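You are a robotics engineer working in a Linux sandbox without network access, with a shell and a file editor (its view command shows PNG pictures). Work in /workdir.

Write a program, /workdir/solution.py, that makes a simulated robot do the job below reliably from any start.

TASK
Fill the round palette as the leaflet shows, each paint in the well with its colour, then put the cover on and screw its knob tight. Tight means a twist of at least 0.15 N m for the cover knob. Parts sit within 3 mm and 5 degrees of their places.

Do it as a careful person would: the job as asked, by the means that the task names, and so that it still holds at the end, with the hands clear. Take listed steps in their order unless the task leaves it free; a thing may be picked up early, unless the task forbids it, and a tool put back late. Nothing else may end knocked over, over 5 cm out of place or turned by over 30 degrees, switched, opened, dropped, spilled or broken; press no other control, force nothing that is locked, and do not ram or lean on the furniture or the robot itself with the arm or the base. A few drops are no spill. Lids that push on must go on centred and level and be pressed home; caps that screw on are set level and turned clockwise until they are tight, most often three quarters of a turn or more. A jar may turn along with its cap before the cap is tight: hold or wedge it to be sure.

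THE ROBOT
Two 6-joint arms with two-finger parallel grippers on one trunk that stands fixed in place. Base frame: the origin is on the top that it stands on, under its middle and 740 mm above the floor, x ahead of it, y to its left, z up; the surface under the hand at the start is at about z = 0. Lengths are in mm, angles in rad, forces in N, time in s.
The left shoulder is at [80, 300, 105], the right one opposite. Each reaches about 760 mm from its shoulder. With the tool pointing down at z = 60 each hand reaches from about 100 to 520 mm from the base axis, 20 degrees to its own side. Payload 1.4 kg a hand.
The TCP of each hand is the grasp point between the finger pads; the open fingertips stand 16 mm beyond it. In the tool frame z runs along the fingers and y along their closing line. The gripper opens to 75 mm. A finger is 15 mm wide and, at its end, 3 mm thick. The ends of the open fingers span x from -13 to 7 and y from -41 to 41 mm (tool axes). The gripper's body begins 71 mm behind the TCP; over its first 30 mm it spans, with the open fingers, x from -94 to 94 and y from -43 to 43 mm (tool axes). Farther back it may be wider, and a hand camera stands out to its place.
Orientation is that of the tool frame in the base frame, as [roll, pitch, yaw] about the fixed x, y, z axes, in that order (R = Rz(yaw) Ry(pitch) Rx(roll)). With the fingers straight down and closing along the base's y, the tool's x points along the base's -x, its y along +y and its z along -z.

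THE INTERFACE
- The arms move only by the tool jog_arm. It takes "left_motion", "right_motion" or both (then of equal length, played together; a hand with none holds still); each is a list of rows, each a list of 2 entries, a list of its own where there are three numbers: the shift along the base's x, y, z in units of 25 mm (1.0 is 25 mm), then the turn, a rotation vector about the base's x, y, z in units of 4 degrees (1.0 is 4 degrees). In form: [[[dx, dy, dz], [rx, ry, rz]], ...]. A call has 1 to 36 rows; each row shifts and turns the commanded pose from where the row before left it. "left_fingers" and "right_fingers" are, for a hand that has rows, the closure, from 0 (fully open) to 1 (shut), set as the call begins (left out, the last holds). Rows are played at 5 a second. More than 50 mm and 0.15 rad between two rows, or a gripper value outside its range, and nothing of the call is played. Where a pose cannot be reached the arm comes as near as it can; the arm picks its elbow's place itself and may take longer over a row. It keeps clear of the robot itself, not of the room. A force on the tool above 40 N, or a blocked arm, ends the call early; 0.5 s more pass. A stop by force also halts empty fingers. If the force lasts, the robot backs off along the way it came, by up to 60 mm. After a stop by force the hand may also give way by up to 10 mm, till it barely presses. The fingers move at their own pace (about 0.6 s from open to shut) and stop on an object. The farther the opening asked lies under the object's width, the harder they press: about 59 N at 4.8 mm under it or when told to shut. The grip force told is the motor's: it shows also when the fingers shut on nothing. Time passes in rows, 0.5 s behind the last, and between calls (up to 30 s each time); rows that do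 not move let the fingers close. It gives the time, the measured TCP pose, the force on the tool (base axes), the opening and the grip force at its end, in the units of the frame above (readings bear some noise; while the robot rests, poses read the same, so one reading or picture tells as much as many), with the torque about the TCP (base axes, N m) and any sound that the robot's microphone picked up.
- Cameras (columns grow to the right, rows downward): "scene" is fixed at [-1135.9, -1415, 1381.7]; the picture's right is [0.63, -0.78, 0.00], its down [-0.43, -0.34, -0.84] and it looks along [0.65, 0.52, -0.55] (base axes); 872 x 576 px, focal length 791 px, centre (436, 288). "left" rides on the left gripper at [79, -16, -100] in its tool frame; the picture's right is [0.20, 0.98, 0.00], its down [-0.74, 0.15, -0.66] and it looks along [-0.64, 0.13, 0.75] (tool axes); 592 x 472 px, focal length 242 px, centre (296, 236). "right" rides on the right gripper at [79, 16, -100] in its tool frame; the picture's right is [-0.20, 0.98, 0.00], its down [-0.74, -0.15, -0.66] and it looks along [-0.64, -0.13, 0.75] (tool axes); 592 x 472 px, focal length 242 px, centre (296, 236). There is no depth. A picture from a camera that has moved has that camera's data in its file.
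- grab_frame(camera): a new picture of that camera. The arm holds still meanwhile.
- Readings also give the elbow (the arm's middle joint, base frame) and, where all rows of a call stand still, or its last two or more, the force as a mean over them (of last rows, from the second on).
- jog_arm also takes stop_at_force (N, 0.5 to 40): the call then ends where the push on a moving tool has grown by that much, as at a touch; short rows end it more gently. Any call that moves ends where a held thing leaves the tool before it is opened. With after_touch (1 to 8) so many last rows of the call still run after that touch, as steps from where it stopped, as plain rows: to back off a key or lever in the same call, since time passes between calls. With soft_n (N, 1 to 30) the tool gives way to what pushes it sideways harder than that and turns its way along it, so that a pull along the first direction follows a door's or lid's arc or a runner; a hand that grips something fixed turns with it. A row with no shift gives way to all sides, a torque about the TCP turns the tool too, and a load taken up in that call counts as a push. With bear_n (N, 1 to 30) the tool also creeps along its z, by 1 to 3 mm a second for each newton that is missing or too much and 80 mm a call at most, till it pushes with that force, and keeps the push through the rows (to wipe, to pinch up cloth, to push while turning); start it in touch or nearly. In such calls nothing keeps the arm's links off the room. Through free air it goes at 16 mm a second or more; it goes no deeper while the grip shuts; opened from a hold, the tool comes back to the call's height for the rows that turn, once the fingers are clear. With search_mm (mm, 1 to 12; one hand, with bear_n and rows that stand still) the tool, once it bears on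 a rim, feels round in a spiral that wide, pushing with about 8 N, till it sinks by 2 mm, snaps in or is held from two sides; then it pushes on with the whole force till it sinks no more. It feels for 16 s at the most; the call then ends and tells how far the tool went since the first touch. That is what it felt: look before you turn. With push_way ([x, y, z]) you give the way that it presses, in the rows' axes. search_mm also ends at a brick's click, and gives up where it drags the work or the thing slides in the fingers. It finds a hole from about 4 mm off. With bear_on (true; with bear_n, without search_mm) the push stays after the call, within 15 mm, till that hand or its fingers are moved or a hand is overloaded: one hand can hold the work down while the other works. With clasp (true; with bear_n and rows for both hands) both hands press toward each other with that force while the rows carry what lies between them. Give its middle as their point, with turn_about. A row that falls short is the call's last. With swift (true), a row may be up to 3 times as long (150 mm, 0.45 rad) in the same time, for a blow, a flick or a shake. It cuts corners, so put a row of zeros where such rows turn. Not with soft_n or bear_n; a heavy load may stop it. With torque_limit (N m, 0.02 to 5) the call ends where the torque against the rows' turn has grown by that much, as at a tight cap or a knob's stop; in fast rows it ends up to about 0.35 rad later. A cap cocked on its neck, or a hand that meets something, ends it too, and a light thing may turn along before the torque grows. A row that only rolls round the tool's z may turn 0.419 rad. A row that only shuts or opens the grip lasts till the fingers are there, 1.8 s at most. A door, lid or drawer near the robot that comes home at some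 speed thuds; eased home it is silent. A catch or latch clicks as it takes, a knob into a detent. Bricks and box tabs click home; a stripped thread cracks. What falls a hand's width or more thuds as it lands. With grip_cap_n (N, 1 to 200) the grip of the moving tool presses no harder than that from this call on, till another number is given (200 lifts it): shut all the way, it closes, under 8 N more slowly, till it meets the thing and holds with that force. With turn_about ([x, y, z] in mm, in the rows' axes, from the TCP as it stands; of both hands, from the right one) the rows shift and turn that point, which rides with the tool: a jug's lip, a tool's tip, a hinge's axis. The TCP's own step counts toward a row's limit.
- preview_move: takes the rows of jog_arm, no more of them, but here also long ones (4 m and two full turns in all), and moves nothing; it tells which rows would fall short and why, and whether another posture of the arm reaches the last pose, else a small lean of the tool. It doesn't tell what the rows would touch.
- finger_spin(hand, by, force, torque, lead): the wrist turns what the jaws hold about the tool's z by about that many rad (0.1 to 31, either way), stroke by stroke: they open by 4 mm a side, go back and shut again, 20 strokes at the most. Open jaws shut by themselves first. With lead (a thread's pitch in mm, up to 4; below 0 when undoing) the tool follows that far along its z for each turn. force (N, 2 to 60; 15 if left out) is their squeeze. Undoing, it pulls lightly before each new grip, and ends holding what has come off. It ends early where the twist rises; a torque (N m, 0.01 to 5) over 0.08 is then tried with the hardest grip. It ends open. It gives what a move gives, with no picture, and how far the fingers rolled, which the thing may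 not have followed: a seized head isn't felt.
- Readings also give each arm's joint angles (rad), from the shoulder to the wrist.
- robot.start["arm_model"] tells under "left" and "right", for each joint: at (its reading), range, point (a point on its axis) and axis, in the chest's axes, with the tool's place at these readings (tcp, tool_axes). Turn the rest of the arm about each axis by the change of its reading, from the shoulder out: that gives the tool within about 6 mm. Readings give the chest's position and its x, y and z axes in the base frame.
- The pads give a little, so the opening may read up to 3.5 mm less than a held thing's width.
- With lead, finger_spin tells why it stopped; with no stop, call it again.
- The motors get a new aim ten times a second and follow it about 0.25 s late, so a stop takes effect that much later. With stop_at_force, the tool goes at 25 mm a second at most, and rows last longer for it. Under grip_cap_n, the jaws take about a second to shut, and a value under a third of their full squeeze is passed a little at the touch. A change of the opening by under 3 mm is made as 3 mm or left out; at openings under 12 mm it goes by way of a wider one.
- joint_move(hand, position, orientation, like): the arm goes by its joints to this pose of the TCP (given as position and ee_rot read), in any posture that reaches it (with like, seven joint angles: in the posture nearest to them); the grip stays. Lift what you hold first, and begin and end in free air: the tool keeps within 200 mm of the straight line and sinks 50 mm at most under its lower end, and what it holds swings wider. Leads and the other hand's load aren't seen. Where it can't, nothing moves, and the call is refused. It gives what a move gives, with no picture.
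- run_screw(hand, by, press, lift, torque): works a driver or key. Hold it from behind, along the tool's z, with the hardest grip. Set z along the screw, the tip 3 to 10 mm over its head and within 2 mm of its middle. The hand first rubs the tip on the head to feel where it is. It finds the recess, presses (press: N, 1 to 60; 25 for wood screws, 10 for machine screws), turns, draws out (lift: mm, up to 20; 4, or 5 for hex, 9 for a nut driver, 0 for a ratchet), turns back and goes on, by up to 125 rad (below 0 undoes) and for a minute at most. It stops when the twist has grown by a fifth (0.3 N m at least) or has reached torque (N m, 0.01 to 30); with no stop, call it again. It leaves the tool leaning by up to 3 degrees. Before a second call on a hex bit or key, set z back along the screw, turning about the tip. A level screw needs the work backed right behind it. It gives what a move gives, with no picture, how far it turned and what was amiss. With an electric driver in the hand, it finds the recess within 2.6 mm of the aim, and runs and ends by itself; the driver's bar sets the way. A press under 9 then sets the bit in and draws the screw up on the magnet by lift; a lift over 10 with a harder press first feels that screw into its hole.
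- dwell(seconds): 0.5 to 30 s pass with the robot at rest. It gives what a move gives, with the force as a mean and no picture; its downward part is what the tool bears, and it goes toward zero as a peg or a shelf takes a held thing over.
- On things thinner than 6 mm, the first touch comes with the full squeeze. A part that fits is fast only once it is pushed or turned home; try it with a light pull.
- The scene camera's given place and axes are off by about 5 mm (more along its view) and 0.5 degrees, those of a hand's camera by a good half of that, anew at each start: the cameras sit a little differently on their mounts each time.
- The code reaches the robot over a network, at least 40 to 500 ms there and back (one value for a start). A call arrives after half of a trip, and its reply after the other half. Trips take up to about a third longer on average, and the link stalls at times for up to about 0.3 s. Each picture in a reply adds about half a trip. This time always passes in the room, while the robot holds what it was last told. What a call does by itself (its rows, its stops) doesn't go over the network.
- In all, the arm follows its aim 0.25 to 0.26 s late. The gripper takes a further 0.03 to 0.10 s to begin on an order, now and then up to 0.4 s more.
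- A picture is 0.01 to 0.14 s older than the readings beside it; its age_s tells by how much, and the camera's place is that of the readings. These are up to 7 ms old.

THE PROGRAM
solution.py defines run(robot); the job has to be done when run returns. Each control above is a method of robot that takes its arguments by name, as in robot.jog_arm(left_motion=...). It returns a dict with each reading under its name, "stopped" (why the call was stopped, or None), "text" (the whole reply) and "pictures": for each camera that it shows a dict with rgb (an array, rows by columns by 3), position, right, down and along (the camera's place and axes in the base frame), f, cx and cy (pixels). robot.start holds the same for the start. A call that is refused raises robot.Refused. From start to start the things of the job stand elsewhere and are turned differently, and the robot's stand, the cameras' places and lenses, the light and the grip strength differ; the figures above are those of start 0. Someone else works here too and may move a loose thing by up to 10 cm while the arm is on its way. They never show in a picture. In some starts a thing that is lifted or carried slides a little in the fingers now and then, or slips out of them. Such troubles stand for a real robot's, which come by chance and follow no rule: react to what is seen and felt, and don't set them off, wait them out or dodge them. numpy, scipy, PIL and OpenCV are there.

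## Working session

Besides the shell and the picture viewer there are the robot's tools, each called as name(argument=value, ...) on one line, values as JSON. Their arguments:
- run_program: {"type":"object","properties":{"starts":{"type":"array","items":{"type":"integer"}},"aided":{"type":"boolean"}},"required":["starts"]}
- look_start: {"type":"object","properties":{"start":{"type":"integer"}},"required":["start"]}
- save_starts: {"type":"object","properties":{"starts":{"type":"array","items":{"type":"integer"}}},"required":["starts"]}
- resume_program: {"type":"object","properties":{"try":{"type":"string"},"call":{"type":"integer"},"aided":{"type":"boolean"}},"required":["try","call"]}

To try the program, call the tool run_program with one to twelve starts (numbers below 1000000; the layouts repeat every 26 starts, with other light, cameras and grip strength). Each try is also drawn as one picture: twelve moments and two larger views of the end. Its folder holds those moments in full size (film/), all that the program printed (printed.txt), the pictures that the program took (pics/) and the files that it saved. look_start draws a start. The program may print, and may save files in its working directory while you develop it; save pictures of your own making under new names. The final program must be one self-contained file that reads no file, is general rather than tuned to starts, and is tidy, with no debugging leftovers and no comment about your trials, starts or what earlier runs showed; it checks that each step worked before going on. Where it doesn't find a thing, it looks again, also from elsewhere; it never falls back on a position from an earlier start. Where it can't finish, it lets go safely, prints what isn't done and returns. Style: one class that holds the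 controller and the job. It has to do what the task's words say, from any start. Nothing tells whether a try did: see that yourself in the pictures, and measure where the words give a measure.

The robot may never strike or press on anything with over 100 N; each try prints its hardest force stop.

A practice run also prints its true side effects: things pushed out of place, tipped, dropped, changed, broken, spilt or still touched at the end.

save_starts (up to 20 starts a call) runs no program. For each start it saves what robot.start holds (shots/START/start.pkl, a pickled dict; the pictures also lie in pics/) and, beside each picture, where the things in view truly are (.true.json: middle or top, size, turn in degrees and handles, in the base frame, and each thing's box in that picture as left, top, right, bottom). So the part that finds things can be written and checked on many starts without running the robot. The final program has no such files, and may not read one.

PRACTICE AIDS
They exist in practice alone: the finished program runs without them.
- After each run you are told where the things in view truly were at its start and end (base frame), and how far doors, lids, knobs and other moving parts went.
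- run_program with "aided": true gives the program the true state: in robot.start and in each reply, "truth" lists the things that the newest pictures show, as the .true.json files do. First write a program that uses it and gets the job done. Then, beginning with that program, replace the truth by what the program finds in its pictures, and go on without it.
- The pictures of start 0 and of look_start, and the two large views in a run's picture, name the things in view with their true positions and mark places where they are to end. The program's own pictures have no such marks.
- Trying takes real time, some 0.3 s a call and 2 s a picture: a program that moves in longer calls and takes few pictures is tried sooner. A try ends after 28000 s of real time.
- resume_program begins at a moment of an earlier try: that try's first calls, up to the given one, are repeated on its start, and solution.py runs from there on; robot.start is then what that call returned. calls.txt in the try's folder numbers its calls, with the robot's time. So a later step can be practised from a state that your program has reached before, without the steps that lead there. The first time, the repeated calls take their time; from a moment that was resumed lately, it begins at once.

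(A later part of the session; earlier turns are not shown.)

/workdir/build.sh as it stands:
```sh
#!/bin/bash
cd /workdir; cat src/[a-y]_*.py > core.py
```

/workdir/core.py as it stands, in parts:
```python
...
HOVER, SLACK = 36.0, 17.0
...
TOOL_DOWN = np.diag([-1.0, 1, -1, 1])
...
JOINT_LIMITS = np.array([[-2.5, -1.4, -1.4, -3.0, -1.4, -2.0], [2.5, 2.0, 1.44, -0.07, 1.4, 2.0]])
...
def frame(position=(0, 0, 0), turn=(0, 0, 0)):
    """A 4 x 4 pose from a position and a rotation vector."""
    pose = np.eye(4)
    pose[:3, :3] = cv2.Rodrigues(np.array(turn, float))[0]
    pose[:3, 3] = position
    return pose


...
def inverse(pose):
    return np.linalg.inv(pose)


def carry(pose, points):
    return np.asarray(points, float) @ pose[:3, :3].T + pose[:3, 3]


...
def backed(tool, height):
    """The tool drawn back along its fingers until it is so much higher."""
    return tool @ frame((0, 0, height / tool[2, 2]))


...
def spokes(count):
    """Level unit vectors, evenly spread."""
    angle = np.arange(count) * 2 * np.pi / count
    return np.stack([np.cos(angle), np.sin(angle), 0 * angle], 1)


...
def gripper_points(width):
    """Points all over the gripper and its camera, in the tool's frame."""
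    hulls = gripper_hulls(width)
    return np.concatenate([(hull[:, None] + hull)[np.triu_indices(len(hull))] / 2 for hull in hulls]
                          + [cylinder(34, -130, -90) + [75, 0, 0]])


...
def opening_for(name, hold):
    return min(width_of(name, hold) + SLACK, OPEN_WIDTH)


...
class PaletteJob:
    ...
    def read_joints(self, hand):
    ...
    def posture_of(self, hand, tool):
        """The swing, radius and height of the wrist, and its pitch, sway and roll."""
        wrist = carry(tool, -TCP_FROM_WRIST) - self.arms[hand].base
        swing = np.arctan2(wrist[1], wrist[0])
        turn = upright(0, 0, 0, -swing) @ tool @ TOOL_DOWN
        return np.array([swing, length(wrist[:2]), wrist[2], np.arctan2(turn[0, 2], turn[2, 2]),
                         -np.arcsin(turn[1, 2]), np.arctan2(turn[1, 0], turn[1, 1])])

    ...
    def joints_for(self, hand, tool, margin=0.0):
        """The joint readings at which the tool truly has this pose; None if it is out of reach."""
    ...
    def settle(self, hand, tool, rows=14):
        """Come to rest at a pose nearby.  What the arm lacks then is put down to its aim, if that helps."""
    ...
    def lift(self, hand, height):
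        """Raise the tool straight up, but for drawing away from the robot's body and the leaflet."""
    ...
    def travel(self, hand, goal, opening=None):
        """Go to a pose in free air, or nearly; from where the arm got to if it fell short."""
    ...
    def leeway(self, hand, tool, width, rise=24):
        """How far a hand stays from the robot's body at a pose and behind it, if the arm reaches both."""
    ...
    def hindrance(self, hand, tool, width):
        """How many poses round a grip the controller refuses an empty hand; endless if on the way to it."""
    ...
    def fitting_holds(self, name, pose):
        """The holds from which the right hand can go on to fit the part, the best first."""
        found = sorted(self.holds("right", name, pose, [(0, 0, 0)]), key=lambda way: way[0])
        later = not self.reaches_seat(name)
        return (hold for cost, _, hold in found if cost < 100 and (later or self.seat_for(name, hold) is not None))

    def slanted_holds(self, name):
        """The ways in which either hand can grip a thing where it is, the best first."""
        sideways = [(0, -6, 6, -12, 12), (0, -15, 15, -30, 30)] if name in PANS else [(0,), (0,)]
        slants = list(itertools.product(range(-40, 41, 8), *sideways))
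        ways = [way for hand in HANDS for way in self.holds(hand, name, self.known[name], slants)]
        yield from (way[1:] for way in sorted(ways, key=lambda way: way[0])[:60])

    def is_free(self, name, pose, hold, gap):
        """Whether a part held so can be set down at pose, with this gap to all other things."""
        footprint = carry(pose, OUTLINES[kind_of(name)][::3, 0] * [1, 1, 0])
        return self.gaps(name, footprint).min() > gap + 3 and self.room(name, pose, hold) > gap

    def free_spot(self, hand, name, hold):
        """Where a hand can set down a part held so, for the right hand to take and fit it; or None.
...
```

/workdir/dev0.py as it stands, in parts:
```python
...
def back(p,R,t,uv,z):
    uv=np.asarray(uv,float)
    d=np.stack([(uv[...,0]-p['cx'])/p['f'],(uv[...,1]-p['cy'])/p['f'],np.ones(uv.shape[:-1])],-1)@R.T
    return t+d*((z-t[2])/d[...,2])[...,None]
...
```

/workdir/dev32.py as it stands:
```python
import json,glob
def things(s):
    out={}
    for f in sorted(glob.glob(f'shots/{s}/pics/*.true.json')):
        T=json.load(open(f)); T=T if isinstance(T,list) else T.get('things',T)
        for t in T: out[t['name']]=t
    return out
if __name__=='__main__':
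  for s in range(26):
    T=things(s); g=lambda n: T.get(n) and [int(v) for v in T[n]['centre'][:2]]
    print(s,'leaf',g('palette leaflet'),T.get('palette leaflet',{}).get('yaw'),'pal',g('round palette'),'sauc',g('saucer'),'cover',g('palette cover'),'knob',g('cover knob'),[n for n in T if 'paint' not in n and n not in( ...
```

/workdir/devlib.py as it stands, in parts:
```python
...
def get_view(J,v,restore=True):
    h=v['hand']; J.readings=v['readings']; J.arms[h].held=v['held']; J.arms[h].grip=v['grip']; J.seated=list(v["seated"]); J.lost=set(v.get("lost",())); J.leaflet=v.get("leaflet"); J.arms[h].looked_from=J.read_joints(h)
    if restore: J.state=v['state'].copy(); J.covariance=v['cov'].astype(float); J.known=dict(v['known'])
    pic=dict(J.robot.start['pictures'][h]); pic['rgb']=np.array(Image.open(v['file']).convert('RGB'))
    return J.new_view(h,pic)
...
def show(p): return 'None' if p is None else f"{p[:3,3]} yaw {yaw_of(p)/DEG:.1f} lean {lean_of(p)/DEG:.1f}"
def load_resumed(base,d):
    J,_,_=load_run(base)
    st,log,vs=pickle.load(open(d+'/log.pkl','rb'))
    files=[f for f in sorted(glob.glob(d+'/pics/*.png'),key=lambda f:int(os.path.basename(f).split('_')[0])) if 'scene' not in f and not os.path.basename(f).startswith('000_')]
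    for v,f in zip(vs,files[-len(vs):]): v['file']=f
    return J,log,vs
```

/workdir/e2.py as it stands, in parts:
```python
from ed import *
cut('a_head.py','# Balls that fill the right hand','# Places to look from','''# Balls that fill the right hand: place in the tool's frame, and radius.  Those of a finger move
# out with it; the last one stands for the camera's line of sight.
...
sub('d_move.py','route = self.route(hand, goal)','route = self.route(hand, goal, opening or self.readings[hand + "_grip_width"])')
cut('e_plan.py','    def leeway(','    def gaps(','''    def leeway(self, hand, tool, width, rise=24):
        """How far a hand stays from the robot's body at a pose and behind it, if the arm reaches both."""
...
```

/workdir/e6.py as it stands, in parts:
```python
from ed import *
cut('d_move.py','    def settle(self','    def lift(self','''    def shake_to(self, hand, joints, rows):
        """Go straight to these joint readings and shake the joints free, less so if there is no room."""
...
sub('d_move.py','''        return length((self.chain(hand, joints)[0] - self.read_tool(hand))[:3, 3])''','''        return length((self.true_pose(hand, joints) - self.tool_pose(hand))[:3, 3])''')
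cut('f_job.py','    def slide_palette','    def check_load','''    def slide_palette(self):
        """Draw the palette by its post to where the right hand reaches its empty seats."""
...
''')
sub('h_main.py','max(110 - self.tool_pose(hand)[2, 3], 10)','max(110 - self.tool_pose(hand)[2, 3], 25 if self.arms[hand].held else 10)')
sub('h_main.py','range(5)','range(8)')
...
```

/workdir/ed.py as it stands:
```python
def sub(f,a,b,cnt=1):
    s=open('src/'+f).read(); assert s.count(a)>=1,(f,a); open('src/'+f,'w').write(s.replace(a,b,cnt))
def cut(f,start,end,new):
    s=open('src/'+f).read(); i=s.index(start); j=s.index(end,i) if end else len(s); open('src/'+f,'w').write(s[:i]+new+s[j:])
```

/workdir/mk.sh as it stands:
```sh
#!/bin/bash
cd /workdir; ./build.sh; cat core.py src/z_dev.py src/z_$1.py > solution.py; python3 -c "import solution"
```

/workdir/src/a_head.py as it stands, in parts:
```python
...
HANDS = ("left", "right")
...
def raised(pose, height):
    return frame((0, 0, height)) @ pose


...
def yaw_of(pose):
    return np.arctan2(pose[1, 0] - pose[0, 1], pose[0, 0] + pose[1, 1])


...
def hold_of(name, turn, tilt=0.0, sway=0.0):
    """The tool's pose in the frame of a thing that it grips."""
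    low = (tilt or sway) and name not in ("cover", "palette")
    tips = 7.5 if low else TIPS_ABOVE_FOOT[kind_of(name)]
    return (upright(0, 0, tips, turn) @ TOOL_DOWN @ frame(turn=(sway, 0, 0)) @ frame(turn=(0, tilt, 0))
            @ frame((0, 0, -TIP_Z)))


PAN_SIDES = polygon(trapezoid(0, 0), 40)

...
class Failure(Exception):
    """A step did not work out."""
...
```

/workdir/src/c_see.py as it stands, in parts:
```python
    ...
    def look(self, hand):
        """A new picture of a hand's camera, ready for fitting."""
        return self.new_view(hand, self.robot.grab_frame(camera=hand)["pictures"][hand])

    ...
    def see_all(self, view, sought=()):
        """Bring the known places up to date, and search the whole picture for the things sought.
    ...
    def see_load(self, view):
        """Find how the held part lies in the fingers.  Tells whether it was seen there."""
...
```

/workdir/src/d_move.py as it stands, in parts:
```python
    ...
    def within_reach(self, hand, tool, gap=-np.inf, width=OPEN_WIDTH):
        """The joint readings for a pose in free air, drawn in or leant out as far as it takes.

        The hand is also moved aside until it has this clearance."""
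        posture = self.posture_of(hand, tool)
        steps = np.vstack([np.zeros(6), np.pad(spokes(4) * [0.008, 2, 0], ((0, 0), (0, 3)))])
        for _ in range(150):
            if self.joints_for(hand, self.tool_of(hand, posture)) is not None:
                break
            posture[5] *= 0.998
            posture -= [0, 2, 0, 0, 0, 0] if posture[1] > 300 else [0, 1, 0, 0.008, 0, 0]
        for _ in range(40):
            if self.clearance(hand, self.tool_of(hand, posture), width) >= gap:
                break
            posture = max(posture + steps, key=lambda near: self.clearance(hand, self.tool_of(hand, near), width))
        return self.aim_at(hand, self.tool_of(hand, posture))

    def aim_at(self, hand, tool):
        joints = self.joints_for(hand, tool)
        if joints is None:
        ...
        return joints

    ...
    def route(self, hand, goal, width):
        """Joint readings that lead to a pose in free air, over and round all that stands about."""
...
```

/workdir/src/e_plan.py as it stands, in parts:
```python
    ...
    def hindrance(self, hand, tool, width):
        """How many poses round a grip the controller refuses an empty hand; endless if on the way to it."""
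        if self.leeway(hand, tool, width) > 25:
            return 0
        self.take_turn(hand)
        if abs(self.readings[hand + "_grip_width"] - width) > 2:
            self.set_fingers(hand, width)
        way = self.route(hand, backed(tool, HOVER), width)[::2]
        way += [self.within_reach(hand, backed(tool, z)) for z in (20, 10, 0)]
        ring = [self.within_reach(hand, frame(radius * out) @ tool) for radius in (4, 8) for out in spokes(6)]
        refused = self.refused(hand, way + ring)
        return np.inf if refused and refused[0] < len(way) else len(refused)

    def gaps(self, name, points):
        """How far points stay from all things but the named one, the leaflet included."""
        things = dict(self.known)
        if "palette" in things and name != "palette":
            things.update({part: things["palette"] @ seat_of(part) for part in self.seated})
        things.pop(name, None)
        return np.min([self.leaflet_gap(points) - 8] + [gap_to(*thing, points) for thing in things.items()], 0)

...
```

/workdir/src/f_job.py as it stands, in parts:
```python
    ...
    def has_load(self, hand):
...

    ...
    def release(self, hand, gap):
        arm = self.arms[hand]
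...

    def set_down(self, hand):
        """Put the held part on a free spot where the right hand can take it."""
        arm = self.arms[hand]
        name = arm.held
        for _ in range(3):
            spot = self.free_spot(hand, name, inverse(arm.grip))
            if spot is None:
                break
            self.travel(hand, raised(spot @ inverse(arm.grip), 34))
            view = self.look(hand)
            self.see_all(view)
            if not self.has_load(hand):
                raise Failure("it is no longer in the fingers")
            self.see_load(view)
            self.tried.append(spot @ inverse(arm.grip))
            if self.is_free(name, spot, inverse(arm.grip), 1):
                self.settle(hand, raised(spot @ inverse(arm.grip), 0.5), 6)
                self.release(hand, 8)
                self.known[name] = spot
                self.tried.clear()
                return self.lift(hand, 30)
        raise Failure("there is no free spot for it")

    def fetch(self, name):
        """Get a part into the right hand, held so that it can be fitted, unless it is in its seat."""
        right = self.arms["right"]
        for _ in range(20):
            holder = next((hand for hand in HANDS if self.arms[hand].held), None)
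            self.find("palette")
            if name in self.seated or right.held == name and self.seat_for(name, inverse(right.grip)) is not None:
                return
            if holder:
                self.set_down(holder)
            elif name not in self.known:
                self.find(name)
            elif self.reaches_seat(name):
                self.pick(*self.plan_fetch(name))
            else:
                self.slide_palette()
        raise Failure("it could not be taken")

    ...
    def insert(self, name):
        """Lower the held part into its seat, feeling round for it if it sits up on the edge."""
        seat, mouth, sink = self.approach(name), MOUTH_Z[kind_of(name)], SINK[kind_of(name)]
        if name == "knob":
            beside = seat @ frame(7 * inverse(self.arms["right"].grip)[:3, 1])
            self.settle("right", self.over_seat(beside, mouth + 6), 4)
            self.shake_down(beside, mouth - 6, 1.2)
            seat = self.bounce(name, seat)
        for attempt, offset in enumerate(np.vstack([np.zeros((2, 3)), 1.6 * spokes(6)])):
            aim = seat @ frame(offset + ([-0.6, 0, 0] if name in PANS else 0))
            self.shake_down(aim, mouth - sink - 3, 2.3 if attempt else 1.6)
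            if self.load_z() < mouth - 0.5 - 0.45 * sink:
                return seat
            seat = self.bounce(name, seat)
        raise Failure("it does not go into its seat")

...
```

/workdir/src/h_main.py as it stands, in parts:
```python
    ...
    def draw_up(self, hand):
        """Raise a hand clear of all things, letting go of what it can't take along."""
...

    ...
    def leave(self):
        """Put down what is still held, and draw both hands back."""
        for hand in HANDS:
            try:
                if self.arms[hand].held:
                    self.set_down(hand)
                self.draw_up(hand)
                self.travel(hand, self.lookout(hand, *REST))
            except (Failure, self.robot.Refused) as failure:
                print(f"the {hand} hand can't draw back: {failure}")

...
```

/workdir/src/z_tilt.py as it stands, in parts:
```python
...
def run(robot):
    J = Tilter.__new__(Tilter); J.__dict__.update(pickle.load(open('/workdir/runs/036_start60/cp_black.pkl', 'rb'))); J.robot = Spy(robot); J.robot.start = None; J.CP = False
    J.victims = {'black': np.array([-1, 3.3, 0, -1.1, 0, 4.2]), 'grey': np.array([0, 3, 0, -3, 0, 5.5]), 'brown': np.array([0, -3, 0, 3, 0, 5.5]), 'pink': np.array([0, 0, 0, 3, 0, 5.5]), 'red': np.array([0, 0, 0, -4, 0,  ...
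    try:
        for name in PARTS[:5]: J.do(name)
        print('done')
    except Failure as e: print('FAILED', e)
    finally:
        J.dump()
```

```bash
cd /workdir && cat dev13.py | head -40; cat > dev61.py <<'E'
import sys,traceback
from devlib import *
J,log,vs=load_resumed('runs/036_start60','runs/037_start60')
v=[v for v in vs if v['n']==80][0]; view=get_view(J,v); J.working='right'; J.arms['right'].aim=J.read_joints('right')
J.refused=lambda h,k:[]; J.set_fingers=lambda *a:None
pose=J.known['brown']
for hold in itertools.islice(J.fitting_holds('brown',pose),8):
    tool=pose@hold; print('post',J.posture_of('right',tool)*[57.3,1,1,57.3,57.3,57.3],J.joints_for('right',tool),'lw %.0f'%J.leeway('right',tool,44))
    try: J.hindrance('right',tool,44)
    except Failure: traceback.print_exc(limit=-4)
for hand,hold in itertools.islice(J.slanted_holds('brown'),10):
    tool=pose@hold; print(hand,'post',J.posture_of(hand,tool)*[57.3,1,1,57.3,57.3,57.3],J.joints_for(hand,tool),'lw %.0f'%J.leeway(hand,tool,44))
    try: J.hindrance(hand,tool,44)
    except Failure: traceback.print_exc(limit=-4)
E
python3 dev61.py 2>&1 | cut -c1-170 | head -60; grep -h "plan brown\|hindrance" runs/*_start{8,34}/notes.txt | cut -c1-200 | head
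```

```text
import sys,time
from devlib import *
from dev32 import things
class F(Fake):
    def preview_move(s,**k): return {}
off=np.array(eval(sys.argv[1]),float)
for s in [int(a) for a in sys.argv[2:]] or range(26):
    J=PaletteJob(F(pickle.load(open(f'shots/{s}/start.pkl','rb')))); T=things(s); J.take_turn=lambda h:None; J.hindrance=lambda *a:0
    for n in THINGS:
        p=truth(T.values(),n)
        if p is not None: J.known[n]=frame(off)@p
    if 'palette leaflet' in T: J.leaflet=np.r_[np.array(T['palette leaflet']['centre'][:2])-[104,0],0]+off
    out=[]; t=time.time()
    for n in PARTS:
        if n not in J.known: continue
        try:
            m,h,hold=J.plan_fetch(n); assert m==n,m; tool=J.known[n]@hold; w=opening_for(n,hold); J.route(h,backed(tool,36),w); po=J.posture_of(h,tool)/DEG
            lw,rm=J.leeway(h,tool,w),J.room(n,J.known[n],hold)
            if lw<15 or rm<8 or (lean_of(hold@TOOL_DOWN)>25*DEG) or w==75: out.append(f"{n}:{h[0]}{'X' if w==75 else ''} lw{lw:.0f} room{rm:.0f} p{po[3]:.0f} s{po[4]:.0f} r{po[5]:.0f}")
        except (Failure,AssertionError) as e: out.append(f'{n} FAIL {str(e)[:9]} {J.known[n][:2,3]}')
        J.seated.append(n); del J.known[n]
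    print(s,'%.0fs'%(time.time()-t),' | '.join(out),flush=True)
Traceback (most recent call last):
  File "/workdir/dev61.py", line 9, in <module>
    try: J.hindrance('right',tool,44)
         ~~~~~~~~~~~^^^^^^^^^^^^^^^^^
  File "/workdir/core.py", line 1258, in hindrance
    ring = [self.within_reach(hand, frame(radius * out) @ tool) for radius in (4, 8) for out in spokes(6)]
            ~~~~~~~~~~~~~~~~~^^^^^^^^^^^^^^^^^^^^^^^^^^^^^^^^^^
  File "/workdir/core.py", line 1130, in within_reach
    return self.aim_at(hand, self.tool_of(hand, posture))
           ~~~~~~~~~~~^^^^^^^^^^^^^^^^^^^^^^^^^^^^^^^^^^^
  File "/workdir/core.py", line 1135, in aim_at
    raise OutOfReach(f"the {hand} arm can't reach where it has to")
core.OutOfReach: the right arm can't reach where it has to
Traceback (most recent call last):
  File "/workdir/dev61.py", line 13, in <module>
    try: J.hindrance(hand,tool,44)
         ~~~~~~~~~~~^^^^^^^^^^^^^^
  File "/workdir/core.py", line 1258, in hindrance
    ring = [self.within_reach(hand, frame(radius * out) @ tool) for radius in (4, 8) for out in spokes(6)]
            ~~~~~~~~~~~~~~~~~^^^^^^^^^^^^^^^^^^^^^^^^^^^^^^^^^^
  File "/workdir/core.py", line 1130, in within_reach
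    return self.aim_at(hand, self.tool_of(hand, posture))
           ~~~~~~~~~~~^^^^^^^^^^^^^^^^^^^^^^^^^^^^^^^^^^^
  File "/workdir/core.py", line 1135, in aim_at
    raise OutOfReach(f"the {hand} arm can't reach where it has to")
core.OutOfReach: the right arm can't reach where it has to
post [139.36 144.46  86.9    0.    -0.   -40.63] [ 2.47 -0.45  0.99 -0.56  0.   -0.69] lw 15
post [136.13 136.13  86.9    0.    -0.   -52.4 ] [ 2.41 -0.49  1.01 -0.54  0.   -0.9 ] lw 8
post [133.52 126.32  86.9    0.    -0.   -64.79] [ 2.37 -0.55  1.03 -0.51  0.   -1.12] lw 4
post [131.78 115.43  86.9    0.    -0.   -78.06] [ 2.34 -0.6   1.05 -0.48  0.   -1.35] lw 4
right post [138.99 173.11  76.01   7.24   3.41 -25.05] [ 2.46 -0.25  0.91 -0.56  0.06 -0.42] lw 29
right post [133.71 164.09  76.01   6.57   4.58 -34.72] [ 2.37 -0.3   0.94 -0.56  0.08 -0.59] lw 25
right post [139.36 144.46  86.9    0.    -0.   -40.63] [ 2.47 -0.45  0.99 -0.56  0.   -0.69] lw 15
right post [136.04 194.59  64.75  14.86   6.01 -21.53] [ 2.41 -0.09  0.84 -0.52  0.11 -0.36] lw 31
right post [129.51 183.8   64.75  13.84   8.11 -29.8 ] [ 2.3  -0.14  0.89 -0.53  0.14 -0.5 ] lw 28
right post [123.12 169.94  64.75  12.5   10.08 -38.29] [ 2.18 -0.21  0.94 -0.53  0.18 -0.65] lw 21
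right post [128.73 152.53  76.01   5.68   5.65 -44.72] [ 2.28 -0.36  0.98 -0.55  0.1  -0.76] lw 16
right post [133.85 214.79  50.33  22.69   8.04 -18.5 ] [ 2.37  0.07  0.77 -0.46  0.14 -0.31] lw 35
right post [126.38 202.72  50.33  21.53  10.88 -25.57] [ 2.24  0.02  0.83 -0.48  0.19 -0.43] lw 30
right post [118.91 187.19  50.33  20.    13.55 -32.78] [ 2.11 -0.05  0.89 -0.51  0.24 -0.56] lw 19
[96 t=143] plan brown right [ 0.   0.  25.5] yaw 105.0 lean 0.0 at [ -43.72 -248.73    0.  ] yaw -5.9 lean 0.0 0.1s
[60 t=121] plan brown right [ 0.   0.  25.5] yaw 90.0 lean 0.0 at [ -39.31 -243.37    0.  ] yaw -0.4 lean 0.0 0.3s lw 17 room 20
[24 t=56] hindrance right 1 [ 84.03 179.89  86.9    0.    -0.   -39.68]
[62 t=122] plan brown right [ 0.   0.  25.5] yaw 90.0 lean 0.0 at [ -39.02 -243.42    0.  ] yaw -0.3 lean 0.0 0.3s lw 17 room 20
[200 t=380] hindrance left inf [-62.6  238.54  33.03  31.27   7.2  -11.66]
[201 t=380] hindrance left inf [-60.05 258.73  12.34  40.19   4.98 -14.4 ]
[202 t=380] hindrance left inf [-58.75 242.87  32.14  32.37   3.71 -16.45]
[203 t=380] hindrance left inf [-61.4  219.69  50.33  23.28   5.99 -13.64]
[204 t=380] hindrance left inf [-55.07 247.87  29.45  34.18   0.36 -21.09]
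[205 t=380] hindrance left inf [-57.09 224.68  49.4   24.65   2.15 -18.72]
```

```bash
cd /workdir && cat > e7.py <<'E'
from ed import *
sub('d_move.py','''            posture[5] *= 0.998
''','''            posture[0] = np.clip(posture[0], JOINT_LIMITS[0, 0] + 0.08, JOINT_LIMITS[1, 0] - 0.08)
            posture[5] *= 0.998
''')
cut('e_plan.py','''        way = self.route(hand, backed(tool, HOVER), width)[::2]''','''    def gaps(self''','''        try:
            way = self.route(hand, backed(tool, HOVER), width)[::2]
            way += [self.aim_at(hand, backed(tool, z)) for z in (20, 10, 0)]
        except OutOfReach:
            return np.inf
        ring = [self.joints_for(hand, frame(radius * out) @ tool) for radius in (4, 8) for out in spokes(6)]
        reached = [joints for joints in ring if joints is not None]
        refused = self.refused(hand, way + reached)
        return np.inf if refused and refused[0] < len(way) else len(refused) + len(ring) - len(reached)

''')
E
PYTHONPATH=. python3 e7.py; ./build.sh; python3 dev61.py 2>&1 | cut -c1-170 | head -8; ./mk.sh tilt
```

```text
post [139.36 144.46  86.9    0.    -0.   -40.63] [ 2.47 -0.45  0.99 -0.56  0.   -0.69] lw 15
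post [136.13 136.13  86.9    0.    -0.   -52.4 ] [ 2.41 -0.49  1.01 -0.54  0.   -0.9 ] lw 8
post [133.52 126.32  86.9    0.    -0.   -64.79] [ 2.37 -0.55  1.03 -0.51  0.   -1.12] lw 4
post [131.78 115.43  86.9    0.    -0.   -78.06] [ 2.34 -0.6   1.05 -0.48  0.   -1.35] lw 4
right post [138.99 173.11  76.01   7.24   3.41 -25.05] [ 2.46 -0.25  0.91 -0.56  0.06 -0.42] lw 29
right post [133.71 164.09  76.01   6.57   4.58 -34.72] [ 2.37 -0.3   0.94 -0.56  0.08 -0.59] lw 25
right post [139.36 144.46  86.9    0.    -0.   -40.63] [ 2.47 -0.45  0.99 -0.56  0.   -0.69] lw 15
right post [136.04 194.59  64.75  14.86   6.01 -21.53] [ 2.41 -0.09  0.84 -0.52  0.11 -0.36] lw 31
```

resume_program(try="036_start60", call=22, aided=true)

```text
start 60: the program ran to its end; ended at 127 s after 47 calls; force stops 0; side effects: cw black is still touched; picture: runs/038_start60/film.png
truly, at the start (base frame, mm): round palette middle [246.0, -48.0, 35.0], turned -95.0 degrees; blue paint pan middle [68.0, 110.0, 10.0], turned -23.0 degrees; red paint pan middle [260.0, 127.0, 10.0], turned -3.0 degrees; green paint pan middle [323.0, 135.0, 10.0], turned 12.0 degrees; yellow paint pan middle [129.0, 218.0, 10.0], turned 15.0 degrees; purple paint pan middle [252.0, 217.0, 10.0], turned 6.0 degrees; orange paint pan middle [398.0, 219.0, 10.0], turned 11.0 degrees; teal paint pan middle [171.0, 339.0, 10.0], turned 7.0 degrees; pink paint pan middle [242.0, 312.0, 10.0], turned -11.0 degrees; grey paint pot middle [76.0, -100.0, 10.0], turned -112.0 degrees; black paint pot middle [55.0, -153.0, 10.0], turned -61.0 degrees; brown paint pot middle [-33.0, -248.0, 10.0], turned -84.0 degrees; palette cover middle [256.0, -314.0, 18.0], turned -89.0 degrees; cover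 knob middle [332.0, 304.0, 9.0], turned -92.0 degrees; palette leaflet middle [488.0, -50.0, 133.0], turned -90.0 degrees
truly, at the end (base frame, mm): round palette middle [246.0, -48.0, 35.0], turned -95.0 degrees; blue paint pan middle [68.0, 110.0, 10.0], turned -23.0 degrees; red paint pan middle [260.0, 127.0, 10.0], turned -3.0 degrees; green paint pan middle [323.0, 135.0, 10.0], turned 12.0 degrees; yellow paint pan middle [129.0, 218.0, 10.0], turned 15.0 degrees; purple paint pan middle [252.0, 217.0, 10.0], turned 6.0 degrees; orange paint pan middle [398.0, 219.0, 10.0], turned 11.0 degrees; teal paint pan middle [171.0, 339.0, 10.0], turned 7.0 degrees; pink paint pan middle [242.0, 312.0, 10.0], turned -11.0 degrees; grey paint pot middle [76.0, -100.0, 10.0], turned -112.0 degrees; black paint pot middle [232.0, -65.0, 218.0], turned -63.0 degrees; brown paint pot middle [-33.0, -248.0, 10.0], turned -84.0 degrees; palette cover middle [256.0, -314.0, 18.0], turned -89.0 degrees; cover knob middle [332.0, 304.0, 9.0], turned -92.0 degrees; palette leaflet middle [488.0, -50.0, 133.0], turned -90.0 degrees
Trouble with the black pot: it does not sit in its seat.
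Trouble with the black pot: there is no free spot for it.
Trouble with the black pot: there is no free spot for it.
Trouble with the black pot: there is no free spot for it.
Trouble with the black pot: there is no free spot for it.
Trouble with the black pot: there is no free spot for it.
Trouble with the black pot: there is no free spot for it.
Trouble with the black pot: there is no free spot for it.
FAILED there is no free spot for it
```

```bash
cd /workdir && cut -c1-200 runs/038_start60/notes.txt | tail -32 | head -18; cat > dev61.py <<'E'
import sys,traceback
from devlib import *
J,log,vs=load_resumed('runs/036_start60','runs/038_start60')
v=vs[-1]; view=get_view(J,v); J.working='right'; arm=J.arms['right']; arm.aim=J.read_joints('right')
hold=inverse(arm.grip); print(show(hold@TOOL_DOWN)); print(carry(hold,gripper_points(opening_for('black',hold)))[:,2].min())
print(J.free_spot('right','black',hold))
E
python3 dev61.py
```

```text
[3 t=46] plan black right [ 0.   0.  25.5] yaw 60.0 lean 0.0 at [  46.35 -153.09    0.  ] yaw -4.9 lean 0.0 1.1s lw 21 room 20
[6 t=52] settle rot [-0.05  0.18  0.02] pos [-0.31  0.18  0.59]
[8 t=56] settle rot [-0.11 -0.23 -0.18] pos [ 0.45 -0.41 -0.51]
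[12 t=59] load black True rot [-0.05  0.13 -0.03] pos [-0.18 -0.66 -0.01] q 0.69 w 25.5  ([56.0, -155.0, 36.0], -61.0, 0)
[14 t=62] load black True rot [-0.03 -0.01  0.01] pos [-0.09  0.11 -0.01] q 0.67 w 25.5  ([261.0, -22.0, 94.0], -62.0, 1)
[15 t=66] settle rot [-0.17  0.2  -0.08] pos [-0.23 -0.94 -2.05]
[16 t=66] load black True rot [-0.05  0.03 -0.  ] pos [ 0.01 -0.01 -0.01] q 0.79 w 25.5  ([261.0, -28.0, 36.0], -62.0, 0)
[16 t=66] !! false grip
[17 t=71] shaken to 8.8 z 15.4 [0.9, -0.7, 3.9]
[20 t=74] !! seated black False q 0.14 ([262.0, -24.0, 27.0], -54.0, 41)
[20 t=74] !! stray black None q 0.53 ([262.0, -24.0, 27.0], -54.0, 41)
[22 t=78] !! seated black False q 0.23 ([262.0, -24.0, 27.0], -54.0, 41)
[22 t=78] !! stray black None q 0.45 ([262.0, -24.0, 27.0], -54.0, 41)
[24 t=85] settle rot [-0.16  0.13  0.34] pos [-0.96 -0.51  0.06]
[25 t=88] settle rot [0.06 0.04 0.03] pos [0.15 0.78 0.03]
[26 t=89] !! recover black ([263.0, -23.0, 28.0], -58.0, 42)
[29 t=93] !! load black True rot [-1.4  43.92  0.48] pos [-2.46  0.24 -3.7 ] q 0.73 w 25.5 SLID ([263.0, -23.0, 85.0], -58.0, 42)
[29 t=93] !! recovered [263.47 -31.38  15.38] yaw -6.6 lean 0.1 ([263.0, -23.0, 85.0], -58.0, 42)
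[-11.77 -18.05  14.39] yaw 60.8 lean 47.5
-5.051595359334637
None
```

```bash
cd /workdir && cat > e7.py <<'E'
from ed import *
sub('a_head.py','''PAN_SIDES = polygon''','''def resting_hold(name, grip):
    """The hold for setting a part down: as it is gripped, unless the fingers would meet the table first.

    Then the hand stays upright and the table rights the part."""
    hold = inverse(grip)
    if carry(hold, gripper_points(opening_for(name, hold)))[:, 2].min() > -4:
        return hold
    return hold_of(name, yaw_of(hold @ TOOL_DOWN))


PAN_SIDES = polygon''')
cut('f_job.py','    def set_down(self, hand):','    def fetch(self, name):','''    def over_spot(self, hand, spot, height):
        """The tool pose that holds a hand's part so high over a spot."""
        arm = self.arms[hand]
        return raised(spot @ resting_hold(arm.held, arm.grip), height)

    def lower_onto(self, hand, spot):
        """Set the held part on the spot under it and let go."""
        self.settle(hand, self.over_spot(hand, spot, 0.5), 6)
        self.known[self.arms[hand].held] = spot
        self.release(hand, 8)
        self.tried.clear()
        self.lift(hand, 30)

    def set_down(self, hand):
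        """Put the held part on a free spot where the right hand can take it."""
        arm = self.arms[hand]
        for _ in range(3):
            spot = self.free_spot(hand, arm.held, resting_hold(arm.held, arm.grip))
            if spot is None:
                break
            self.travel(hand, self.over_spot(hand, spot, 34))
            view = self.look(hand)
            self.see_all(view)
            if not self.has_load(hand):
                raise Failure("it is no longer in the fingers")
            self.see_load(view)
            self.tried.append(self.over_spot(hand, spot, 0))
            if self.is_free(arm.held, spot, resting_hold(arm.held, arm.grip), 1):
                return self.lower_onto(hand, spot)
        raise Failure("there is no free spot for it")

''')
sub('h_main.py','''        """Put down what is still held, and draw both hands back."""
        for hand in HANDS:
            try:
                if self.arms[hand].held:
                    self.set_down(hand)
''','''        """Put back what is still held, and draw both hands back."""
        for hand in sorted(HANDS, key=lambda hand: hand != self.working):
            try:
                if self.arms[hand].held:
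                    spot = self.known[self.arms[hand].held]
                    self.draw_up(hand)
                    self.travel(hand, self.over_spot(hand, spot, 34))
                    self.lower_onto(hand, spot)
''')
sub('z_tilt.py',"""        print('done')
""","""        J.fetch('orange'); J.leave(); print('done')
""")
E
PYTHONPATH=. python3 e7.py; ./mk.sh tilt
```

```text
(no output)
```

resume_program(try="036_start60", call=22, aided=true)

```text
start 60: the program ran to its end; ended at 535 s after 281 calls; force stops 0; side effects: none; picture: runs/039_start60/film.png
truly, at the start (base frame, mm): round palette middle [246.0, -48.0, 35.0], turned -95.0 degrees; blue paint pan middle [68.0, 110.0, 10.0], turned -23.0 degrees; red paint pan middle [260.0, 127.0, 10.0], turned -3.0 degrees; green paint pan middle [323.0, 135.0, 10.0], turned 12.0 degrees; yellow paint pan middle [129.0, 218.0, 10.0], turned 15.0 degrees; purple paint pan middle [252.0, 217.0, 10.0], turned 6.0 degrees; orange paint pan middle [398.0, 219.0, 10.0], turned 11.0 degrees; teal paint pan middle [171.0, 339.0, 10.0], turned 7.0 degrees; pink paint pan middle [242.0, 312.0, 10.0], turned -11.0 degrees; grey paint pot middle [76.0, -100.0, 10.0], turned -112.0 degrees; black paint pot middle [55.0, -153.0, 10.0], turned -61.0 degrees; brown paint pot middle [-33.0, -248.0, 10.0], turned -84.0 degrees; palette cover middle [256.0, -314.0, 18.0], turned -89.0 degrees; cover knob middle [332.0, 304.0, 9.0], turned -92.0 degrees; palette leaflet middle [488.0, -50.0, 133.0], turned -90.0 degrees
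truly, at the end (base frame, mm): round palette middle [246.0, -48.0, 35.0], turned -95.0 degrees; blue paint pan middle [68.0, 110.0, 10.0], turned -23.0 degrees; red paint pan middle [239.0, -122.0, 22.0], turned -95.0 degrees; green paint pan middle [323.0, 135.0, 10.0], turned 12.0 degrees; yellow paint pan middle [129.0, 218.0, 10.0], turned 15.0 degrees; purple paint pan middle [252.0, 217.0, 10.0], turned 6.0 degrees; orange paint pan middle [172.0, 123.0, 10.0], turned -118.0 degrees; teal paint pan middle [171.0, 339.0, 10.0], turned 7.0 degrees; pink paint pan middle [189.0, -96.0, 22.0], turned -140.0 degrees; grey paint pot middle [258.0, -73.0, 22.0], turned 144.0 degrees; black paint pot middle [263.0, -24.0, 22.0], turned -69.0 degrees; brown paint pot middle [217.0, -46.0, 22.0], turned 6.0 degrees; palette cover middle [256.0, -314.0, 18.0], turned -89.0 degrees; cover knob middle [332.0, 304.0, 9.0], turned -92.0 degrees; palette leaflet middle [488.0, -50.0, 133.0], turned -90.0 degrees; saucer middle [-93.0, -385.0, 14.0], turned -90.0 degrees
Trouble with the black pot: it does not sit in its seat.
Trouble with the grey pot: it does not sit in its seat.
Trouble with the red pan: it does not sit in its seat.
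done
```

```bash
cd /workdir && grep -E '!!|plan|hindr|shaken' runs/039_start60/notes.txt | cut -c1-200
```

```text
[3 t=46] plan black right [ 0.   0.  25.5] yaw 60.0 lean 0.0 at [  46.35 -153.09    0.  ] yaw -4.9 lean 0.0 1.0s lw 21 room 20
[16 t=67] !! false grip
[17 t=71] shaken to 8.8 z 15.7 [0.5, 0.9, 3.3]
[20 t=74] !! seated black False q 0.32 ([262.0, -23.0, 27.0], -61.0, 34)
[20 t=74] !! stray black None q 0.53 ([262.0, -23.0, 27.0], -61.0, 34)
[22 t=79] !! seated black False q 0.29 ([262.0, -23.0, 27.0], -61.0, 34)
[22 t=79] !! stray black None q 0.72 ([262.0, -23.0, 27.0], -61.0, 34)
[26 t=90] !! recover black ([262.0, -23.0, 27.0], -65.0, 29)
[29 t=94] !! load black True rot [ 5.02 28.64 -0.94] pos [ 0.33 -0.84  2.76] q 0.85 w 25.8 SLID ([262.0, -23.0, 84.0], -65.0, 30)
[29 t=94] !! recovered [265.71 -30.55  15.72] yaw -7.2 lean 0.3 ([262.0, -23.0, 84.0], -65.0, 30)
[34 t=106] plan black right [ 0.   0.  25.5] yaw 60.0 lean 0.0 at [ 340. -460.    0.] yaw -90.0 lean 0.0 0.0s lw 60 room 20
[48 t=132] shaken to 8.8 z 17.4 [0.0, 0.7, 3.7]
[49 t=132] !! gauge black rot [-0.04  0.01  0.  ] pos [ 3.45 -0.02 -2.61] ([261.0, -29.0, 31.0], -69.0, 1)
[53 t=142] shaken to 8.8 z 13.1 [-0.4, -0.6, 0.3]
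[56 t=145] plan grey right [ 0.   0.  25.5] yaw 45.0 lean 0.0 at [ 75.43 -99.06   0.  ] yaw 1.9 lean 0.0 0.0s lw 26 room 20
[69 t=166] !! false grip
[70 t=170] shaken to 8.8 z 14.9 [1.6, 0.0, 4.0]
[73 t=173] !! seated grey False q 0.27 ([258.0, -74.0, 27.0], 146.0, 33)
[73 t=173] !! stray grey None q 0.71 ([258.0, -74.0, 27.0], 146.0, 33)
[75 t=177] !! seated grey False q 0.31 ([258.0, -74.0, 27.0], 146.0, 33)
[75 t=177] !! stray grey None q 0.50 ([258.0, -74.0, 27.0], 146.0, 33)
[79 t=188] !! recover grey ([259.0, -75.0, 28.0], 149.0, 34)
[82 t=192] !! load grey False rot [0. 0. 0.] pos [0. 0. 0.] q 0.26 w 25.8  ([259.0, -76.0, 87.0], 149.0, 33)
[84 t=198] !! load grey True rot [ 3.13 32.72 -0.6 ] pos [-2.27 -1.22  1.36] q 0.78 w 25.8 SLID ([352.0, -449.0, 50.0], -174.0, 33)
[87 t=204] !! recovered [ 340. -460.    0.] yaw -75.0 lean 0.0 ([350.0, -445.0, 10.0], -179.0, 0)
[87 t=204] plan grey right [ 0.   0.  25.5] yaw 45.0 lean 0.0 at [ 340. -460.    0.] yaw -75.0 lean 0.0 0.0s lw 60 room 20
[103 t=234] shaken to 8.8 z 10.8 [-0.8, 0.5, 0.5]
[108 t=238] plan brown right [ 0.   0.  25.5] yaw 90.0 lean 0.0 at [ -42.93 -249.48    0.  ] yaw -6.3 lean 0.0 0.7s lw 8 room 20
[120 t=258] plan brown right [ 0.   0.  25.5] yaw 90.0 lean 0.0 at [  10.11 -161.94    0.  ] yaw -3.1 lean 0.0 0.7s lw 21 room 20
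[133 t=281] !! false grip
[134 t=286] shaken to 8.8 z 9.3 [0.6, -0.6, 0.6]
[137 t=288] plan pink left [ 0.   0.  25.5] yaw 90.0 lean 0.0 at [255.56 309.45   0.  ] yaw -12.0 lean 0.0 0.8s lw 41 room 15
[155 t=323] plan pink right [ 0.   0.  25.5] yaw -90.0 lean 0.0 at [180. 120.   0.] yaw -150.0 lean 0.0 1.7s lw 20 room 20
[172 t=352] !! false grip
[173 t=357] shaken to 8.8 z 9.1 [1.1, -1.2, -1.6]
[176 t=360] plan red left [ 0.   0.  25.5] yaw -90.0 lean 0.0 at [267.26 121.32   0.  ] yaw -4.8 lean 0.0 0.9s lw 57 room 11
[194 t=392] plan red right [ 0.   0.  25.5] yaw 90.0 lean 0.0 at [180. 120.   0.] yaw 30.0 lean 0.0 1.4s lw 21 room 20
[209 t=419] !! false grip
[210 t=423] shaken to 8.8 z 13.8 [0.4, -0.9, 3.9]
[213 t=426] !! seated red False q 1.00 ([237.0, -121.0, 27.0], -95.0, 8)
[213 t=426] !! stray red [ 235.59 -125.88   16.06] yaw -96.8 lean 9.0 q 1.00 ([237.0, -121.0, 27.0], -95.0, 8)
[215 t=428] !! seated red False q 1.00 ([237.0, -121.0, 27.0], -95.0, 8)
[215 t=428] !! stray red [ 235.54 -125.91   15.63] yaw -97.2 lean 9.6 q 1.00 ([237.0, -121.0, 27.0], -95.0, 8)
[215 t=428] !! recover red ([237.0, -121.0, 27.0], -95.0, 8)
[220 t=434] !! seated red False q 1.00 ([237.0, -121.0, 27.0], -95.0, 8)
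[220 t=434] !! stray red [ 235.94 -125.82   14.37] yaw -97.3 lean 9.3 q 1.00 ([237.0, -121.0, 27.0], -95.0, 8)
[220 t=434] !! recovered [ 235.94 -125.82   14.37] yaw -97.3 lean 9.3 ([237.0, -121.0, 27.0], -95.0, 8)
[220 t=434] plan red right [ 0.   0.  25.5] yaw 90.0 lean 0.0 at [ 235.94 -125.82   14.37] yaw -97.3 lean 9.3 0.0s lw 57 room 4
[222 t=436] !! seated red False q 1.00 ([237.0, -121.0, 27.0], -95.0, 8)
[222 t=436] !! stray red [ 236.38 -125.71   13.33] yaw -97.0 lean 8.7 q 0.97 ([237.0, -121.0, 27.0], -95.0, 8)
[224 t=439] !! stray red [ 235.51 -125.59   14.69] yaw -96.9 lean 8.5 q 0.99 ([237.0, -121.0, 27.0], -95.0, 8)
[226 t=443] !! stray red [ 234.51 -125.7    15.61] yaw -96.9 lean 8.4 q 0.97 ([237.0, -121.0, 27.0], -95.0, 8)
[228 t=447] !! stray red [ 234.96 -125.54   15.39] yaw -96.7 lean 8.3 q 0.99 ([237.0, -121.0, 27.0], -95.0, 8)
[236 t=460] shaken to 8.8 z 10.7 [-0.6, -1.2, -0.1]
[239 t=463] plan orange left [ 0.    2.09 22.35] yaw 90.0 lean 8.0 at [409.03 209.04   0.  ] yaw 9.3 lean 0.0 0.9s lw 60 room 13
[258 t=497] plan orange right [ 0.   0.  25.5] yaw 90.0 lean 0.0 at [180. 120.   0.] yaw -120.0 lean 0.0 0.0s lw 42 room 20
```

```bash
cd /workdir && awk -F'[][ ]' '$2>=29 && $2<=56' runs/039_start60/notes.txt | cut -c1-200; grep -h 'gauge' runs/036_*/notes.txt runs/023_*/notes.txt | grep -v knob | sed 's/.*gauge \([a-z]*\).*pos \[\(.*\)\] (\[.*/\1 \2/' | awk '{printf "%s:%.1f ",$1,$4}'; echo; grep -h 'gauge knob' runs/036_*/notes.txt runs/023_*/notes.txt | sed 's/.*gauge \([a-z]*\).*pos \[\(.*\)\] (\[.*/\1 \2/' | awk '{printf "%.1f ",$4}'
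```

```text
[29 t=94] !! load black True rot [ 5.02 28.64 -0.94] pos [ 0.33 -0.84  2.76] q 0.85 w 25.8 SLID ([262.0, -23.0, 84.0], -65.0, 30)
[29 t=94] !! recovered [265.71 -30.55  15.72] yaw -7.2 lean 0.3 ([262.0, -23.0, 84.0], -65.0, 30)
[31 t=100] load black True rot [-0.01 -0.09 -0.05] pos [-0.1  -0.79  0.  ] q 0.21 w 25.8  ([349.0, -448.0, 50.0], -152.0, 1)
[32 t=103] settle rot [ 0.07  0.3  -0.13] pos [ 0.19  0.44 -1.42]
[34 t=106] plan black right [ 0.   0.  25.5] yaw 60.0 lean 0.0 at [ 340. -460.    0.] yaw -90.0 lean 0.0 0.0s lw 60 room 20
[37 t=111] settle rot [-0.12 -0.18  0.01] pos [0.65 0.02 0.96]
[39 t=115] settle rot [-0.01  0.02 -0.  ] pos [-0.1   0.26  0.4 ]
[43 t=118] load black True rot [ 0.03 -0.02 -0.  ] pos [-0.19 -0.76  0.  ] q 0.78 w 25.5  ([350.0, -446.0, 32.0], -152.0, 1)
[45 t=123] load black True rot [-0.04  0.12  0.02] pos [-0.08 -0.07 -0.  ] q 0.71 w 25.5  ([261.0, -31.0, 91.0], -70.0, 1)
[46 t=127] settle rot [-0.01  0.08 -0.17] pos [-0.89 -0.46 -1.34]
[47 t=127] load black True rot [-0.05  0.01  0.  ] pos [-0.09  0.04 -0.  ] q 0.59 w 25.5  ([259.0, -27.0, 38.0], -69.0, 1)
[48 t=132] shaken to 8.8 z 17.4 [0.0, 0.7, 3.7]
[49 t=132] load black True rot [-0.04  0.01  0.  ] pos [ 1.45 -0.4   0.01] q 0.57 w 25.5  ([261.0, -29.0, 31.0], -69.0, 1)
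[49 t=132] !! gauge black rot [-0.04  0.01  0.  ] pos [ 3.45 -0.02 -2.61] ([261.0, -29.0, 31.0], -69.0, 1)
[51 t=136] settle rot [ 0.18 -0.05 -0.05] pos [-0.05 -0.83  1.94]
[52 t=136] load black True rot [-0.04  0.01  0.  ] pos [ 0.18 -0.5   0.  ] q 0.93 w 25.5  ([262.0, -24.0, 39.0], -69.0, 1)
[53 t=142] shaken to 8.8 z 13.1 [-0.4, -0.6, 0.3]
[56 t=145] seated black True q 1.00 ([263.0, -24.0, 22.0], -69.0, 0)
[56 t=145] plan grey right [ 0.   0.  25.5] yaw 45.0 lean 0.0 at [ 75.43 -99.06   0.  ] yaw 1.9 lean 0.0 0.0s lw 26 room 20
grey:-0.7 pink:0.1 red:-1.1 green:-0.5 purple:-0.6 pink:0.1 red:-0.5 purple:-0.9 pink:-0.6 red:-1.6 green:0.3 grey:-0.6 purple:-1.8 pink:0.1 brown:-1.1 brown:-0.2 purple:0.0 pink:-0.1 purple:-1.2 black:-1.5 pink:-0.0 pink:0.9 purple:-1.7 green:-1.2 black:-1.3 
-1.2 0.1 -1.7 -0.7 -1.3 -1.5 -1.4 -0.4 -1.5 -0.9 -0.6 -0.1 -0.5 -0.1 -1.0 -1.6 -0.3 -1.1 -0.4 -1.2 -1.2 -1.7 0.1 -1.2 
```

```bash
cd /workdir && cat > e7.py <<'E'
from ed import *
sub('f_job.py','mouth - 0.5 - 0.45 * sink','mouth - 0.5 - sink / 2')
E
PYTHONPATH=. python3 e7.py; ./mk.sh full
```

```text
(no output)
```

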